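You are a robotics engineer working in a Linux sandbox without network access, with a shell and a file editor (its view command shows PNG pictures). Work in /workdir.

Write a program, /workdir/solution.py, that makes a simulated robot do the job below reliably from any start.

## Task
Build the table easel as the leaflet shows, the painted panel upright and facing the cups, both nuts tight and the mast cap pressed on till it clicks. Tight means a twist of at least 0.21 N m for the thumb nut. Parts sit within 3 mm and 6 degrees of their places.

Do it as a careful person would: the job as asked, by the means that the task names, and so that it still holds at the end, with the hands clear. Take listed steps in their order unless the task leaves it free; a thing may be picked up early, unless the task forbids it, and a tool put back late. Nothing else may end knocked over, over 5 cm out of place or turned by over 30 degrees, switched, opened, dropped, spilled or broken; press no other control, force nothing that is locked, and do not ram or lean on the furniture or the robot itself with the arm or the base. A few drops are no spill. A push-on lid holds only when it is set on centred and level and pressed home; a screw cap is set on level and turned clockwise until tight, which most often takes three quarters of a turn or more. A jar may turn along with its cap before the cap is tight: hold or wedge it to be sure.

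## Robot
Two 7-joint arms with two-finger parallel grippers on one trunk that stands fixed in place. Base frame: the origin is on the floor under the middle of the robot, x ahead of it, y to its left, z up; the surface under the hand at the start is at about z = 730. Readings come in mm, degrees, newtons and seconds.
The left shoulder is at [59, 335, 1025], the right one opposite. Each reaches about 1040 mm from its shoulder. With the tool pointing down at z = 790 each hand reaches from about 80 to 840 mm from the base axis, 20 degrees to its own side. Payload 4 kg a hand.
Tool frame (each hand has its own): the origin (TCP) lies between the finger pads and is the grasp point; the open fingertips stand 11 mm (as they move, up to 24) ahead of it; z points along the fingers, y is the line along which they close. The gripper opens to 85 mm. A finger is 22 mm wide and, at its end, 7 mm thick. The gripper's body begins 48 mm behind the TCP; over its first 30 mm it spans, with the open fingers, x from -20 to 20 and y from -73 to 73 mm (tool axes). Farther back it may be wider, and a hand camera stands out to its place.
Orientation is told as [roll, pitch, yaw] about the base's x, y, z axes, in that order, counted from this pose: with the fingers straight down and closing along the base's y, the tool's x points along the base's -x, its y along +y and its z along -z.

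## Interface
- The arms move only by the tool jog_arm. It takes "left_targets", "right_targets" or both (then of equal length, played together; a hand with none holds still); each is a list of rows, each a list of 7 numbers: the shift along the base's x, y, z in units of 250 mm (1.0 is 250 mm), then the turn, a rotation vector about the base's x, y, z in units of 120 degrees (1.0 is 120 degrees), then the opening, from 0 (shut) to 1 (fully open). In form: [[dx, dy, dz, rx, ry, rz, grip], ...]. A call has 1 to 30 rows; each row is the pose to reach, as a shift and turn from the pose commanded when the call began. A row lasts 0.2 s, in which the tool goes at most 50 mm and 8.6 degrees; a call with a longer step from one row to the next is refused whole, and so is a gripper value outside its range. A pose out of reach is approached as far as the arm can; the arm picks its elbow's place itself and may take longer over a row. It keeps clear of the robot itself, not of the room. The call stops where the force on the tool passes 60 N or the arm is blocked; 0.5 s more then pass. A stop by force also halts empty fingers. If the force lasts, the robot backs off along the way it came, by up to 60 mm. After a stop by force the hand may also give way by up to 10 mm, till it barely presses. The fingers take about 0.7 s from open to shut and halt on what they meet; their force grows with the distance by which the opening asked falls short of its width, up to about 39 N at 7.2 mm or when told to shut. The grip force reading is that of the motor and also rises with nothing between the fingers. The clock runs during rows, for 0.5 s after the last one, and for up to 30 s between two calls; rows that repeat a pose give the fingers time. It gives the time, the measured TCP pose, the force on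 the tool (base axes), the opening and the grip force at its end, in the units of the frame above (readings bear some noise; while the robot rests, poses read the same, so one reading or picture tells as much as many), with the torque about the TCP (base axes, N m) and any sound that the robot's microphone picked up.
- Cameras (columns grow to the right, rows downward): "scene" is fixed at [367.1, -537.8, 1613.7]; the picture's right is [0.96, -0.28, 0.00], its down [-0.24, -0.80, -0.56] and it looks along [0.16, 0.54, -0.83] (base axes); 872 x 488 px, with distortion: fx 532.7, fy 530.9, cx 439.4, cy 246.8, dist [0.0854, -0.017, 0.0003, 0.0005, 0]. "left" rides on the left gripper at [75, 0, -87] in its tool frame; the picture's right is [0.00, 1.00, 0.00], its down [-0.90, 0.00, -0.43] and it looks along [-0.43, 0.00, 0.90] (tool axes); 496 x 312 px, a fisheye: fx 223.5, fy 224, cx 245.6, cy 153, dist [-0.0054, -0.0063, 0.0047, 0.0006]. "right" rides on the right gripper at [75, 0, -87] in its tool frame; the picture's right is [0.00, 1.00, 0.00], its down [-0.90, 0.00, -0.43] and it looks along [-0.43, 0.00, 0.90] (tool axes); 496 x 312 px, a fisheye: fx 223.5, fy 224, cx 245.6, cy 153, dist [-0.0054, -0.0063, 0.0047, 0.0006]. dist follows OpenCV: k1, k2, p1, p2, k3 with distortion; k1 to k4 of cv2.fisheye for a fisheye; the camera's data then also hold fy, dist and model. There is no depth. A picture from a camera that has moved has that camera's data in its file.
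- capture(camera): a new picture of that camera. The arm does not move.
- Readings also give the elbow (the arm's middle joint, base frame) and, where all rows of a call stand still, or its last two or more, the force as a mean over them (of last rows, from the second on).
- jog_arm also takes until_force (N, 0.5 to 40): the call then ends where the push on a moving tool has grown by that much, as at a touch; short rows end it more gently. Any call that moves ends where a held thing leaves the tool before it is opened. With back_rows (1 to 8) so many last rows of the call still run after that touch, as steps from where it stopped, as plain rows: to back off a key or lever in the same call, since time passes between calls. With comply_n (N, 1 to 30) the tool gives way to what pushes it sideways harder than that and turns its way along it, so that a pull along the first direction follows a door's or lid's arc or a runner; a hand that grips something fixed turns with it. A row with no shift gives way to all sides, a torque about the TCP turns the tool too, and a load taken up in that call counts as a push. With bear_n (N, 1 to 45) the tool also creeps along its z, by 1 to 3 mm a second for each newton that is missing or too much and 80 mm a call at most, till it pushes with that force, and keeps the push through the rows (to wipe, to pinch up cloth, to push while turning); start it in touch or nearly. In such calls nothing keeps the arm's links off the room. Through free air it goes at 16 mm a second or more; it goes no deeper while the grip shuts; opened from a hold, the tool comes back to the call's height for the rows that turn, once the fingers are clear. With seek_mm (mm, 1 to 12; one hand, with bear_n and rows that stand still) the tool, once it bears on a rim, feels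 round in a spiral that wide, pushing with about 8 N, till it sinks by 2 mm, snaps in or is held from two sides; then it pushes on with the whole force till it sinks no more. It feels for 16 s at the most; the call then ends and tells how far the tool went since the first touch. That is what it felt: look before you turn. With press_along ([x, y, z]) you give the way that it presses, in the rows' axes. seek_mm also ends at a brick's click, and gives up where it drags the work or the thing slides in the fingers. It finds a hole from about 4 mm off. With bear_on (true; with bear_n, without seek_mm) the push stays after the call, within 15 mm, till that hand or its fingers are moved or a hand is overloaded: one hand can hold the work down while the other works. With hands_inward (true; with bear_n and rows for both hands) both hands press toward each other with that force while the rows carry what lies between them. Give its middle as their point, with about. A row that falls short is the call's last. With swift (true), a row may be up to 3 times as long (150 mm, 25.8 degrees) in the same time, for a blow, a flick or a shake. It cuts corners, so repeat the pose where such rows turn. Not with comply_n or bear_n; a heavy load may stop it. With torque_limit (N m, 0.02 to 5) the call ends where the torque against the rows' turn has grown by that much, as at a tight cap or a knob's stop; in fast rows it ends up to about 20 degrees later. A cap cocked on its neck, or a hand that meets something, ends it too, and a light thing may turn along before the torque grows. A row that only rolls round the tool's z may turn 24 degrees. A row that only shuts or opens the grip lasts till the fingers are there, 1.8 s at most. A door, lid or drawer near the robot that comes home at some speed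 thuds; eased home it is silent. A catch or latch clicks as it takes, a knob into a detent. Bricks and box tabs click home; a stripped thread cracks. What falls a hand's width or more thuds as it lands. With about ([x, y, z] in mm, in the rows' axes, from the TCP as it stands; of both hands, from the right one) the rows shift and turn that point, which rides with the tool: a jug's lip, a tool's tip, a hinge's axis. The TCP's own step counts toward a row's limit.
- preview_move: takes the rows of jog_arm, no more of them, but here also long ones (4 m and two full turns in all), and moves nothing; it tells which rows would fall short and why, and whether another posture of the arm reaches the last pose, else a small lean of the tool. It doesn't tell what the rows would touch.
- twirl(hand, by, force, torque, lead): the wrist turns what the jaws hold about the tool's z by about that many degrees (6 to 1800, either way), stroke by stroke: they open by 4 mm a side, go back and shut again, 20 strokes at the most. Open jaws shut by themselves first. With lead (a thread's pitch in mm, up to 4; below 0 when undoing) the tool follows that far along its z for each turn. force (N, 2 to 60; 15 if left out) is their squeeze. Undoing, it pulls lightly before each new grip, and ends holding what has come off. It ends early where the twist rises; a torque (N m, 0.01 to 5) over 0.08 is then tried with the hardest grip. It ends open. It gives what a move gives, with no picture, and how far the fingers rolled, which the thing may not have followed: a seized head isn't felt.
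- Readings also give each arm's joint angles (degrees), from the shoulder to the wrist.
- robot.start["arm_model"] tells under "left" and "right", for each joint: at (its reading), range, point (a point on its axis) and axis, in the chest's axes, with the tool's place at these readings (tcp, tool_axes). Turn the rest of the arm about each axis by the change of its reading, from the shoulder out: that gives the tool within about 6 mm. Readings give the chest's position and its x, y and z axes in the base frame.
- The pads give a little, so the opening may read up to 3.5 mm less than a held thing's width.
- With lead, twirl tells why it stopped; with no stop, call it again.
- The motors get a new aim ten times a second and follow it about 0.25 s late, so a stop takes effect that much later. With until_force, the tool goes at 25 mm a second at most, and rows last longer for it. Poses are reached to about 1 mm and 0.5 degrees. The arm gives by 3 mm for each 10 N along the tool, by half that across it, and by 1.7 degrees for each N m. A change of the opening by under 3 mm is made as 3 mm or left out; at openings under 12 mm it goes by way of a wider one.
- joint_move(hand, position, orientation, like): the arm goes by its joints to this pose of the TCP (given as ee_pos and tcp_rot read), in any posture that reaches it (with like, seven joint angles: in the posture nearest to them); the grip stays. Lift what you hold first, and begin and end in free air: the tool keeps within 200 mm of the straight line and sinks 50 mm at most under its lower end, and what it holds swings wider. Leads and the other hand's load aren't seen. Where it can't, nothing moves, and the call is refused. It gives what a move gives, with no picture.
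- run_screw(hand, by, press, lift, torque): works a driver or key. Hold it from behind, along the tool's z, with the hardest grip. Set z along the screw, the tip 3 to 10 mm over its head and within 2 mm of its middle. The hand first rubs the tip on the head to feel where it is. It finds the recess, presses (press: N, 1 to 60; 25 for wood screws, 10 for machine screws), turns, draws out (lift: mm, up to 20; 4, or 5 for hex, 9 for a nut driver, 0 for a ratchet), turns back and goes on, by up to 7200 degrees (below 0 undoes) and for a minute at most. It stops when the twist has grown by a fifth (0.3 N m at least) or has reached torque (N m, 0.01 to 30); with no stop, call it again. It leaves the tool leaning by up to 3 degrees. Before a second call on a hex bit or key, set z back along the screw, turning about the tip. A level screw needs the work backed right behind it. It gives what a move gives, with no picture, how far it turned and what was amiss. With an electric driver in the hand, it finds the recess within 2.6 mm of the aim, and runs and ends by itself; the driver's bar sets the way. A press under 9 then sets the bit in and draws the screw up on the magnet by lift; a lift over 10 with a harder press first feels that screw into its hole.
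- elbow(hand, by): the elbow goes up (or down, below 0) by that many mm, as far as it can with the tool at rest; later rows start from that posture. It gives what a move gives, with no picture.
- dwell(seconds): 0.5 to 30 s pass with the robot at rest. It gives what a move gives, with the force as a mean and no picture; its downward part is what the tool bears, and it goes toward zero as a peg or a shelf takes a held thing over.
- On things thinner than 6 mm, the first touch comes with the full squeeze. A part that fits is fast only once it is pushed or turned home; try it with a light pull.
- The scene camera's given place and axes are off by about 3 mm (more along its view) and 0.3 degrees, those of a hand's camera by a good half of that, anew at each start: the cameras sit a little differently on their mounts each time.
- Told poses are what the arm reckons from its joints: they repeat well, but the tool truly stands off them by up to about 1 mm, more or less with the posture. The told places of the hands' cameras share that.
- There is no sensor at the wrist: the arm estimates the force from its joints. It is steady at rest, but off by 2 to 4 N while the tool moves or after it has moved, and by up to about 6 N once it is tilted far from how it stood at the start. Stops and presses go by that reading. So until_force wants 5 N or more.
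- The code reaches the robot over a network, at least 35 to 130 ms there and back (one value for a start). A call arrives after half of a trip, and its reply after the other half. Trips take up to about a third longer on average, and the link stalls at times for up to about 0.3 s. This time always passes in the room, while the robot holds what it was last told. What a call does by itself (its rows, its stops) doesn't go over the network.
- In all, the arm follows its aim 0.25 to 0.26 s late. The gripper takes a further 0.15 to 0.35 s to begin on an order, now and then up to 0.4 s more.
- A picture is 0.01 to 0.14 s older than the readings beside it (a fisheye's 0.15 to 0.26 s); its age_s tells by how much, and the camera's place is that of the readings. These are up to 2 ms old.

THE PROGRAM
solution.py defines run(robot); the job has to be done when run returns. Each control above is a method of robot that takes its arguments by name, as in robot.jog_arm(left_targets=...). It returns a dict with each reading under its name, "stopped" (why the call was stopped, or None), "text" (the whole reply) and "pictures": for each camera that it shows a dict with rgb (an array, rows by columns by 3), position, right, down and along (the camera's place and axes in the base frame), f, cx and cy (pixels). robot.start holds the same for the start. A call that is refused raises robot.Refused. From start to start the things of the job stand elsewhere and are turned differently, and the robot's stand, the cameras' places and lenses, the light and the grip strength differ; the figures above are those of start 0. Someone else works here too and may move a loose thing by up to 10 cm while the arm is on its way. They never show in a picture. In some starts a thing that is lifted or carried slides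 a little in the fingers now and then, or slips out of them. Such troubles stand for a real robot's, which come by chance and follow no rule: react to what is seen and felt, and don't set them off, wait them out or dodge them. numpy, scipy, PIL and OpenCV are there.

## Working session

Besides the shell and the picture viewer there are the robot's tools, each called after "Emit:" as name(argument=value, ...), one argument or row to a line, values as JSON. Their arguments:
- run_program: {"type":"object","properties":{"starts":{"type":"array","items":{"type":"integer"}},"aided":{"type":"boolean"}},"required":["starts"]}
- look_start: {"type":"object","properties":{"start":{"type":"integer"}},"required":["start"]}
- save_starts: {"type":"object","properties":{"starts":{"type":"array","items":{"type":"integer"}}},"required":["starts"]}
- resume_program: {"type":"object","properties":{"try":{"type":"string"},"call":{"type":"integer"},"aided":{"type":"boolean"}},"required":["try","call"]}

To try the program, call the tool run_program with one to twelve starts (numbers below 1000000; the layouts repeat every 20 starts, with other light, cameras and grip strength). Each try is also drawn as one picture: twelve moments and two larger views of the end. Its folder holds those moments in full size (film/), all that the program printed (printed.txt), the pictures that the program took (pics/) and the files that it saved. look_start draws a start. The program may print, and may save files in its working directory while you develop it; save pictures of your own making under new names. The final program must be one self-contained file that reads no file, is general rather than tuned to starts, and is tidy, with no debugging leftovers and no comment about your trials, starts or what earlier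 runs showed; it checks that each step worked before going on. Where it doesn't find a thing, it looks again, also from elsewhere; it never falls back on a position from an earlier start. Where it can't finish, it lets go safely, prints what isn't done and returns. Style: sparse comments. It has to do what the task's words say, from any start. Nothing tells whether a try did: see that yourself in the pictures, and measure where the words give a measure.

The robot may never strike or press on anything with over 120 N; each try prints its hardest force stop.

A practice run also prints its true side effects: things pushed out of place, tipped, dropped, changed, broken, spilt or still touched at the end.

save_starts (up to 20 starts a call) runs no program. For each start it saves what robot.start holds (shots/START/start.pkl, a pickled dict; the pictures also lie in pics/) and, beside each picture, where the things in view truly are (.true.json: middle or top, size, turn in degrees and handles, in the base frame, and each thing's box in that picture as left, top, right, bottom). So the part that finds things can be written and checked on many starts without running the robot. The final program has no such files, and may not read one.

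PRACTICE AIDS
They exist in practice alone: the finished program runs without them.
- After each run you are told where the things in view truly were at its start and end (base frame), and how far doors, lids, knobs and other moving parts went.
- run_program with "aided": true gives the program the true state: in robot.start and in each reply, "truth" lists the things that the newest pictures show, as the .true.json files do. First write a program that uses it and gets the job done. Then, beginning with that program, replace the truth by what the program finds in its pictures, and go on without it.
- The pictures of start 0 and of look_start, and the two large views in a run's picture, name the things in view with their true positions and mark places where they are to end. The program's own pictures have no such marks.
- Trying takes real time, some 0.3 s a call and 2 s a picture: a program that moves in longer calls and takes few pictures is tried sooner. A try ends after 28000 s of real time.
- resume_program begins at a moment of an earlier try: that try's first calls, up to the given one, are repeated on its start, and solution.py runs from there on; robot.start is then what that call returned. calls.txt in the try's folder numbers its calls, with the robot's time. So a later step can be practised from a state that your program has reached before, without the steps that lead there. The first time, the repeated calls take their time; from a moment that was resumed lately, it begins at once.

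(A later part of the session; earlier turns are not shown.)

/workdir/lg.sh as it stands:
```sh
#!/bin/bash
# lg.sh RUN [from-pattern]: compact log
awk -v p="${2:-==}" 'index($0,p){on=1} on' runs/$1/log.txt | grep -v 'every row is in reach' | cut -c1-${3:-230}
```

```bash
cd /workdir && for s in 7 4; do echo "--- $s"; ./lg.sh 017_start$s "('nut" 330 | awk '/\(.mast/{exit} 1' | grep -v 'turn [0-9][0-9][0-9] of.*False\|miss\|take #\|grip' | sed 's/stopped in row [0-9]* ([a-z]* hand): //' | cut -c1-400; done
```

```text
--- 7
== ('nut', -1) t=168.4 cpu=23 mem=174
   unwound left [-65.  36. -80.  74.  36.  97. 112.] [-44.  20. -29.  75.  10.  88. 136.] 3.1s (0.509901951359361, 0.3001162312228676)
177 inspect #[34] nut m0.82 e[ 0.8  0.4 -3.4] t0/0
plan ('nut', -1) right w27.2 [0.  0.  8.5] c18.1 (z[ 0.2  0.1 -1. ] x[-0.9 -0.2 -0.3] s499) (z[ 0.2  0.1 -1. ] x[-0.8 -0.5 -0.3] s662) (41.2, 41.2)
190 sight #[36] nut m0.69 e[ 3.1  2.  -3. ] t0/1 upright m0.54 e[0.8 1.6 0.1] t0/0 hold [-1.2 -0.2 -0.8  0.  -0.5  0. ] site [-1.1  0.5  0.2  0.   0.   0. ]
192 sight #[37] nut m0.73 e[ 2.7  2.7 -2.4] t1/1 upright m0.71 e[ 0.4  0.5 -0. ] t0/0 hold [-0.2  0.2 -0.1  0.1  0.7 -0. ] site [-0.9 -1.3 -0.1  0.   0.   0. ]
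   try 0 False left 3.0 off [0.5 0.7 0. ] [-1.7  2.9  7.2] [-0.51 -0.13 -0.1 ]
   try 1 False left 3.0 off [ 0.3  1.1 -0. ] [-1.5  2.1  7.3] [-0.44 -0.15 -0.07]
202 sight #[38] nut m0.72 e[ 2.6  2.9 -2.1] t0/1 upright m0.78 e[1.  0.8 0. ] t0/0 hold [-0.1 -0.1  0.  -0.  -0.2  0. ] site [1.  0.3 0.  0.  0.  0. ]
   try 2 False left 2.8 off [ 0.2  0.8 -0. ] [-1.7  2.1  8.2] [-0.36 -0.11  0.01]
   try 3 False left 2.9 off [ 0.6 -0.7  0. ] [-1.2  1.9  7.6] [-0.32 -0.05 -0.05]
   try 4 False left 3.0 off [-0.4  0.5 -0. ] [-1.2  0.3  7.2] [-0.09 -0.03 -0.02]
218 sight #[39] nut m0.70 e[ 2.7  2.1 -2.5] t0/1 upright m0.77 e[1.  0.7 0. ] t0/0 hold [ 0.2 -0.   0.1  0.   0.1 -0. ] site [ 0.  -0.1  0.   0.   0.   0. ]
   try 5 False left 2.8 off [ 1.4  0.5 -0. ] [-1.2  1.   7.1] [-0.31  0.01 -0.06]
   try 6 False left 2.9 off [-1.   0.1 -0. ] [-1.4  0.1  7.9] [-0.16 -0.14 -0.04]
   try 7 False left 2.7 off [ 1.  -0.9  0. ] [-2.1  0.5  8.5] [-0.14 -0.07 -0.04]
234 sight #[40] nut m0.70 e[ 3.   2.5 -2.7] t0/1 upright m0.77 e[1.2 1.1 0.1] t0/0 hold [ 0.1  0.1  0.1 -0.  -0.2  0. ] site [0.2 0.4 0.  0.  0.  0. ]
   try 8 False left 2.5 off [-0.2  1.8 -0. ] [-1.8  2.1  6.9] [-0.41 -0.13 -0.05]
   turn 75 of 75 False [-0.41 -0.13 -0.05] [-0.42 -0.19  0.  ] [-2.8  1.8 -0.2] [655.3  22.8 975. ] 28.2
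244 done #[41] nut m0.77 e[-0.2 -0.8  0. ] t0/0 [-1.4 -2.1 -0.   0.  -0.  -0.2]
   wrench left 0 200 120
   STOP the torque grew by the amount asked; the commanded pose is now the measured one []
   turn 178 of 200 True [-0.06 -0.06  0.01] [-0.03 -0.02 -0.01] [0.5 0.8 0. ] [659.6  14.1 967.9] 27.5
      yaw ([(47.0, 947.0)], -157.0) the torque grew by the amount asked; the commanded pose is now the measured one
   STOP the torque grew by the amount asked; the commanded pose is now the measured one []
   turn 18 of 50 True [0.19 0.04 0.02] [-0.17 -0.15  0.17] [-0.9  1.9  1.2] [659.7  14.7 968.4] 27.5
      yaw ([(43.0, 947.0)], -6.2) the torque grew by the amount asked; the commanded pose is now the measured one
   turn 50 of 50 False [-0.1  -0.13  0.06] [ 0.08 -0.16  0.11] [-0.7  0.9  2.2] [659.5  14.5 968.2] 27.5
      yaw ([(43.0, 947.0)], -56.3) None
   STOP the torque grew by the amount asked; the commanded pose is now the measured one []
   turn 27 of 50 True [-0.22 -0.01  0.03] [-0.23  0.07  0.13] [0.6 3.  1.9] [659.4  14.6 967.4] 27.2
      yaw ([(34.0, 947.0)], -14.6) the torque grew by the amount asked; the commanded pose is now the measured one
422 tight #[42] nut m0.36 e[-0.2 -0.8 -0.6] t0/0 2272.7777777777656
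      twirl 0.15 436.0 ([(36.0, 947.0)], -16.7) the twist at the wrist rose to the torque asked for ['fingers rolled: 2.0', 'strokes: 2', 'stopped: the twist at the wrist rose to the torque asked for']
      twirl 0.3 451.2 ([(34.0, 947.0)], -31.0) None ['fingers rolled: 40.0', 'strokes: 2']
      twirl 0.5 458.1 ([(33.0, 947.0)], -71.2) None ['fingers rolled: 40.0', 'strokes: 1']
== ('nut', 1) t=460.6 cpu=28 mem=174
470 inspect #[43, 44] nut m0.74 e[ 0.8  0.6 -0.2] t90/90
plan ('nut', 1) right w27.2 [0.  0.  8.5] c14.4 (z[ 0.1  0.9 -0.5] x[-0.1  0.5  0.9] s556) (z[ 0.4  0.4 -0.9] x[-0.6 -0.6 -0.5] s672) (41.2, 41.2)
486 sight #[46] nut m0.72 e[0.4 0.7 0.6] t0/0 upright m0.62 e[ 0.7  0.5 -0.1] t0/0 hold [-0.8 -0.  -0.4 -0.   0.2  0. ] site [0.9 1.3 0.  0.  0.  0. ]
488 sight #[47] nut m0.67 e[1.  0.5 0.8] t0/0 upright m0.66 e[ 0.9  1.4 -0.1] t0/0 hold [ 0.  -0.1 -0.  -0.   0.2  0. ] site [0.3 1.1 0.  0.  0.  0. ]
   try 0 False left 1.3 off [ 0.3  0.7 -0. ] [-1.6  2.9  5.2] [-0.52  0.09 -0.25]
   STOP the torque grew by the amount asked; the commanded pose is now the measured one []
   turn 15 of 45 True [-0.52  0.09 -0.25] [-0.32 -0.14 -0.17] [-2.   1.   1.8] [651.3 190.9 973.4] 27.2
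      yaw ([(12.0, 954.0)], -150.1) the torque grew by the amount asked; the commanded pose is now the measured one
496 done #[48] nut m0.69 e[0.8 0.5 0. ] t0/0 [-0.1 -0.2  0.1  0.  -0.1  0.2]
   wrench left 0 300 160
   STOP the torque grew by the amount asked; the commanded pose is now the measured one []
   turn 21 of 279 True [0.06 0.12 0.  ] [-0.06 -0.2  -0.21] [-1.4  1.5  1.3] [661.  196.8 967.6] 26.9
      yaw ([(16.0, 947.0)], 91.0) the torque grew by the amount asked; the commanded pose is now the measured one
   STOP the torque grew by the amount asked; the commanded pose is now the measured one []
   turn 3 of 50 True [-0.28  0.04  0.04] [-0.02  0.23  0.04] [1.5 1.2 2.8] [660.8 197.2 967.9] 27.5
      yaw ([(13.0, 947.0)], 114.1) the torque grew by the amount asked; the commanded pose is now the measured one
   STOP the torque grew by the amount asked; the commanded pose is now the measured one []
   turn 30 of 50 True [0.04 0.31 0.03] [0.11 0.04 0.06] [0.4 0.3 2. ] [660.4 197.2 967.7] 27.2
      yaw ([(12.0, 947.0)], 83.7) the torque grew by the amount asked; the commanded pose is now the measured one
640 tight #[49] nut m0.43 e[ 0.8  0.5 -0.8] t0/0 2346.7857142857265
      twirl 0.15 654.2 ([(11.0, 947.0)], 83.5) the twist at the wrist rose to the torque asked for ['fingers rolled: 0.0', 'strokes: 2', 'stopped: the twist at the wrist rose to the torque asked for']
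      twirl 0.3 667.3 ([(11.0, 947.0)], 81.1) the twist at the wrist rose to the torque asked for ['fingers rolled: 1.0', 'strokes: 2', 'stopped: the twist at the wrist rose to the torque asked for']
      twirl 0.5 673.8 ([(10.0, 947.0)], 41.0) None ['fingers rolled: 40.0', 'strokes: 1']
--- 4
== ('nut', -1) t=173.3 cpu=20 mem=174
179 inspect #[33] nut m0.70 e[ 0.2  0.4 -0.1] t0/0
plan ('nut', -1) right w27.2 [0.  0.  8.5] c12.8 (z[ 0.1  0.  -1. ] x[-1.  -0.3 -0.1] s403) (z[ 0.1  0.  -1. ] x[-1.  -0.3 -0.1] s519) (41.2, 41.2)
191 sight #[35] nut m0.63 e[0.8 0.  0.1] t0/0 upright m0.58 e[ 0.3  0.2 -0. ] t0/0 hold [-0.2 -0.  -0.1 -0.1 -0.2  0. ] site [-0.7 -0.  -0.   0.   0.   0. ]
192 sight #[36] nut m0.64 e[0.3 0.2 0. ] t0/1 upright m0.77 e[ 1.   0.3 -0. ] t0/0 hold [-0.2  0.2 -0.1  0.   0.1 -0. ] site [1.1 0.4 0.  0.  0.  0. ]
   try 0 False left 0.4 off [ 0.1 -0.   0. ] [-0.2 -0.7  3.4] [-0.12  0.15  0.24]
   turn 90 of 90 False [-0.12  0.15  0.24] [ 0.09 -0.09  0.12] [-1.6 -0.7  3.5] [ 510.1 -131.9  973.1] 27.7
203 done #[37] nut m0.71 e[-0.  -0.5 -0. ] t0/0 [-1.  -1.   0.   0.   0.  -0.1]
   wrench right 0 300 160
   STOP the torque grew by the amount asked; the commanded pose is now the measured one []
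   turn 64 of 279 True [-0.13 -0.31  0.  ] [-0.36  0.01  0.09] [-0.6  1.7  0.3] [ 510.  -136.1  969.2] 27.7
      yaw ([(90.0, 948.0)], 82.4) the torque grew by the amount asked; the commanded pose is now the measured one
   turn 50 of 50 False [-0.07 -0.1  -0.04] [-0.03  0.12  0.09] [0.3 0.8 0.2] [ 509.5 -135.2  969.5] 28.1
      yaw ([(40.0, 948.0)], 104.2) None
   turn 50 of 50 False [-0.05 -0.26  0.15] [-0.05 -0.11  0.01] [-0.6  0.5 -0.1] [ 510.  -134.8  969. ] 27.7
      yaw ([(-10.0, 948.0)], 104.0) None
   turn 50 of 50 False [-0.02  0.    0.08] [-0.01 -0.15  0.08] [-0.1  1.3  0.9] [ 509.5 -135.5  969.2] 27.3
      yaw ([(-59.0, 948.0)], 104.0) None
   turn 50 of 50 False [-0.03  0.05 -0.01] [-0.29 -0.17  0.12] [-0.9  2.3 -0.4] [ 509.3 -135.2  969.2] 28.1
      yaw ([(-109.0, 947.0)], 104.0) None
   turn 50 of 50 False [-0.19  0.2   0.07] [-0.15 -0.04  0.11] [-0.6  1.1 -0.1] [ 509.5 -135.1  968.5] 27.7
      yaw ([(-159.0, 947.0)], 103.7) None
   turn 50 of 50 False [ 0.12 -0.14 -0.04] [-0.19 -0.11 -0.01] [-1.2  0.7  0.5] [ 509.9 -134.6  968.7] 27.3
      yaw ([(151.0, 947.0)], 104.2) None
   STOP the torque grew by the amount asked; the commanded pose is now the measured one []
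   turn 47 of 50 True [-0.14 -0.11 -0.06] [-0.11 -0.06  0.15] [0.3 0.8 0.7] [ 509.6 -134.8  968.3] 27.3
      yaw ([(124.0, 947.0)], 107.3) the torque grew by the amount asked; the commanded pose is now the measured one
   turn 50 of 50 False [-0.06 -0.18  0.09] [-0.25 -0.38  0.14] [-1.4  0.2  1.3] [ 509.4 -135.   968. ] 27.3
      yaw ([(121.0, 947.0)], 105.2) None
   turn 50 of 50 False [-0.05 -0.05  0.05] [-0.28 -0.07  0.14] [-0.7  1.4  1.1] [ 509.4 -134.9  968.2] 27.3
      yaw ([(121.0, 947.0)], 105.3) None
   turn 50 of 50 False [-0.19 -0.04  0.05] [ 0.08 -0.01  0.14] [ 0.  -1.2 -0.9] [ 509.5 -134.9  967.3] 27.3
      yaw ([(121.0, 947.0)], 105.3) None
   turn 50 of 50 False [0.09 0.03 0.08] [-0.16  0.06  0.19] [0.5 1.7 0.6] [ 509.9 -136.   967.6] 27.3
      yaw ([(120.0, 947.0)], 104.3) None
   turn 50 of 50 False [ 0.01 -0.09 -0.06] [-0.14 -0.18  0.22] [-1.   0.9  1.1] [ 510.3 -135.5  967.1] 27.3
      yaw ([(119.0, 947.0)], 104.1) None
   turn 50 of 50 False [ 0.05 -0.39  0.09] [-0.05 -0.17  0.29] [-1.5 -0.1  0. ] [ 510.  -135.7  967.3] 27.3
      yaw ([(119.0, 947.0)], 104.1) None
   turn 50 of 50 False [-0.14 -0.06 -0.04] [-0.19  0.04  0.09] [-0.2  1.   1. ] [ 510.3 -135.6  966.9] 27.3
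      yaw ([(119.0, 947.0)], 104.3) None
   STOP the torque grew by the amount asked; the commanded pose is now the measured one []
   turn 25 of 50 True [ 0.   -0.09  0.05] [-0.17 -0.03  0.3 ] [-0.9  1.1 -0.3] [ 509.7 -135.1  966.4] 27.3
      yaw ([(119.0, 947.0)], 129.8) the torque grew by the amount asked; the commanded pose is now the measured one
451 tight #[38] nut m0.59 e[-0.  -0.5 -1.3] t0/0 2479.642857142772
      twirl 0.15 465.3 ([(120.0, 947.0)], 127.3) the twist at the wrist rose to the torque asked for ['fingers rolled: 2.0', 'strokes: 2', 'stopped: the twist at the wrist rose to the torque asked for']
      twirl 0.3 472.5 ([(119.0, 947.0)], 87.3) None ['fingers rolled: 40.0', 'strokes: 1']
      twirl 0.5 479.1 ([(111.0, 947.0)], 47.7) None ['fingers rolled: 40.0', 'strokes: 1']
== ('nut', 1) t=481.8 cpu=23 mem=174
485 inspect #[39] nut m0.60 e[ 0.3  0.1 -0.1] t0/0
plan ('nut', 1) right w27.2 [0.  0.  8.5] c12.8 (z[ 0.1  0.  -1. ] x[-1.  -0.  -0.1] s373) (z[ 0.1  0.1 -1. ] x[-0.9 -0.5 -0.1] s604) (41.2, 41.2)
   shown base 227 863
501 sight #[41] nut m0.58 e[ 1.1  0.2 -0.4] t0/0 upright m0.51 e[ 0.8  0.5 -0. ] t0/0 hold [-0.5  0.3 -0.3  0.   0.1 -0. ] site [ 1.   0.6 -0.   0.   0.   0. ]
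502 sight #[42] nut m0.60 e[ 0.4  0.9 -0. ] t0/0 upright m0.67 e[ 1.4  0.9 -0. ] t0/0 hold [-0.2 -0.1 -0.1 -0.  -0.2  0. ] site [1.  0.6 0.  0.  0.  0. ]
   try 0 False left 1.0 off [-0.1  0.2 -0. ] [-1.2 -0.1  4.2] [ 0.02 -0.13  0.17]
   turn 90 of 90 False [ 0.02 -0.13  0.17] [-0.08  0.15  0.14] [-0.9 -1.8  3. ] [509.4  47.7 972.7] 27.3
513 done #[43] nut m0.79 e[ 0.3 -0.6  0.1] t0/0 [-0.9 -0.8  0.1  0.   0.   0. ]
   wrench left 0 300 140
   STOP the torque grew by the amount asked; the commanded pose is now the measured one []
   turn 21 of 257 True [ 0.11  0.11 -0.01] [-0.13  0.01 -0.04] [-0.1  1.8 -0.2] [510.4  45.5 964.4] 27.3
      yaw ([(35.0, 947.0)], 49.1) the torque grew by the amount asked; the commanded pose is now the measured one
   turn 50 of 50 False [ 0.24 -0.1  -0.02] [0.03 0.13 0.11] [0.3 0.  1.1] [510.4  45.2 965.7] 27.7
      yaw ([(35.0, 947.0)], 27.3) None
   turn 50 of 50 False [0.11 0.05 0.07] [0.08 0.09 0.18] [ 0.4 -0.6 -0.4] [510.2  45.  965.5] 27.7
      yaw ([(34.0, 947.0)], 27.2) None
   turn 50 of 50 False [0.03 0.2  0.05] [-0.1   0.16  0.01] [ 1.2 -1.1  0.6] [510.2  45.  964.4] 27.7
      yaw ([(34.0, 947.0)], 27.2) None
   turn 50 of 50 False [-0.05 -0.02  0.04] [-0.04  0.22  0.08] [ 2.3 -0.1  0.3] [510.5  45.1 964.8] 27.7
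      yaw ([(33.0, 947.0)], 27.4) None
   turn 50 of 50 False [-0.1   0.15  0.05] [0.1  0.28 0.25] [ 1.9 -0.9  0.4] [510.5  45.3 964.3] 27.7
      yaw ([(32.0, 947.0)], 27.6) None
   turn 50 of 50 False [0.11 0.31 0.08] [0.08 0.21 0.24] [ 0.9 -0.3  0.7] [510.6  45.2 964. ] 27.7
      yaw ([(32.0, 947.0)], 27.5) None
   STOP the torque grew by the amount asked; the commanded pose is now the measured one []
   turn 2 of 50 True [-0.03  0.    0.1 ] [0.17 0.2  0.09] [ 0.4 -0.9  1.9] [510.1  45.3 964.4] 27.3
      yaw ([(32.0, 947.0)], 75.0) the torque grew by the amount asked; the commanded pose is now the measured one
   STOP the torque grew by the amount asked; the commanded pose is now the measured one []
   turn 0 of 50 True [0.12 0.15 0.12] [-0.12  0.06  0.11] [-0.4  0.8  2.4] [510.2  45.3 964.3] 27.3
      yaw ([(32.0, 947.0)], 73.8) the torque grew by the amount asked; the commanded pose is now the measured one
751 tight #[44] nut m0.34 e[ 0.3  0.4 -3.6] t0/0 3195.3571428570253
      twirl 0.15 764.7 ([(32.0, 947.0)], 74.2) the twist at the wrist rose to the torque asked for ['fingers rolled: 0.0', 'strokes: 2', 'stopped: the twist at the wrist rose to the torque asked for']
      twirl 0.3 771.6 ([(32.0, 947.0)], 34.4) None ['fingers rolled: 40.0', 'strokes: 1']
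      twirl 0.5 778.5 ([(32.0, 947.0)], -5.5) None ['fingers rolled: 40.0', 'strokes: 1']
```

```bash
cd /workdir; wc -l src/*.py; ls
```

```text
   107 src/a_geom.py
   188 src/b_shape.py
    71 src/c_parts.py
   263 src/d_view.py
   288 src/e_find.py
   189 src/f_arm.py
   156 src/g_plan.py
   292 src/h_rig.py
   610 src/i_job.py
  2164 total
__pycache__
all10.sh
all13.sh
base.py
build.sh
dev.py
devrun.py
ed.py
ex1.py
ex2.py
ex3.py
exhelp.py
exp_corner.py
exp_nut.py
kin.py
lg.sh
log.txt
mont.py
nv.py
pics
rect.py
runs
shots
show.sh
showall.sh
solution.py
src
start0
t1.py
t10.py
t11.py
t12.py
t13.py
t14.py
t15.py
t2.py
t20.py
t21.py
t22.py
t23.py
t24.py
t25.py
t3.py
t4.py
t5.py
t6.py
t7.py
t8.py
t9.py
tmp
trial.py
truth.py
```

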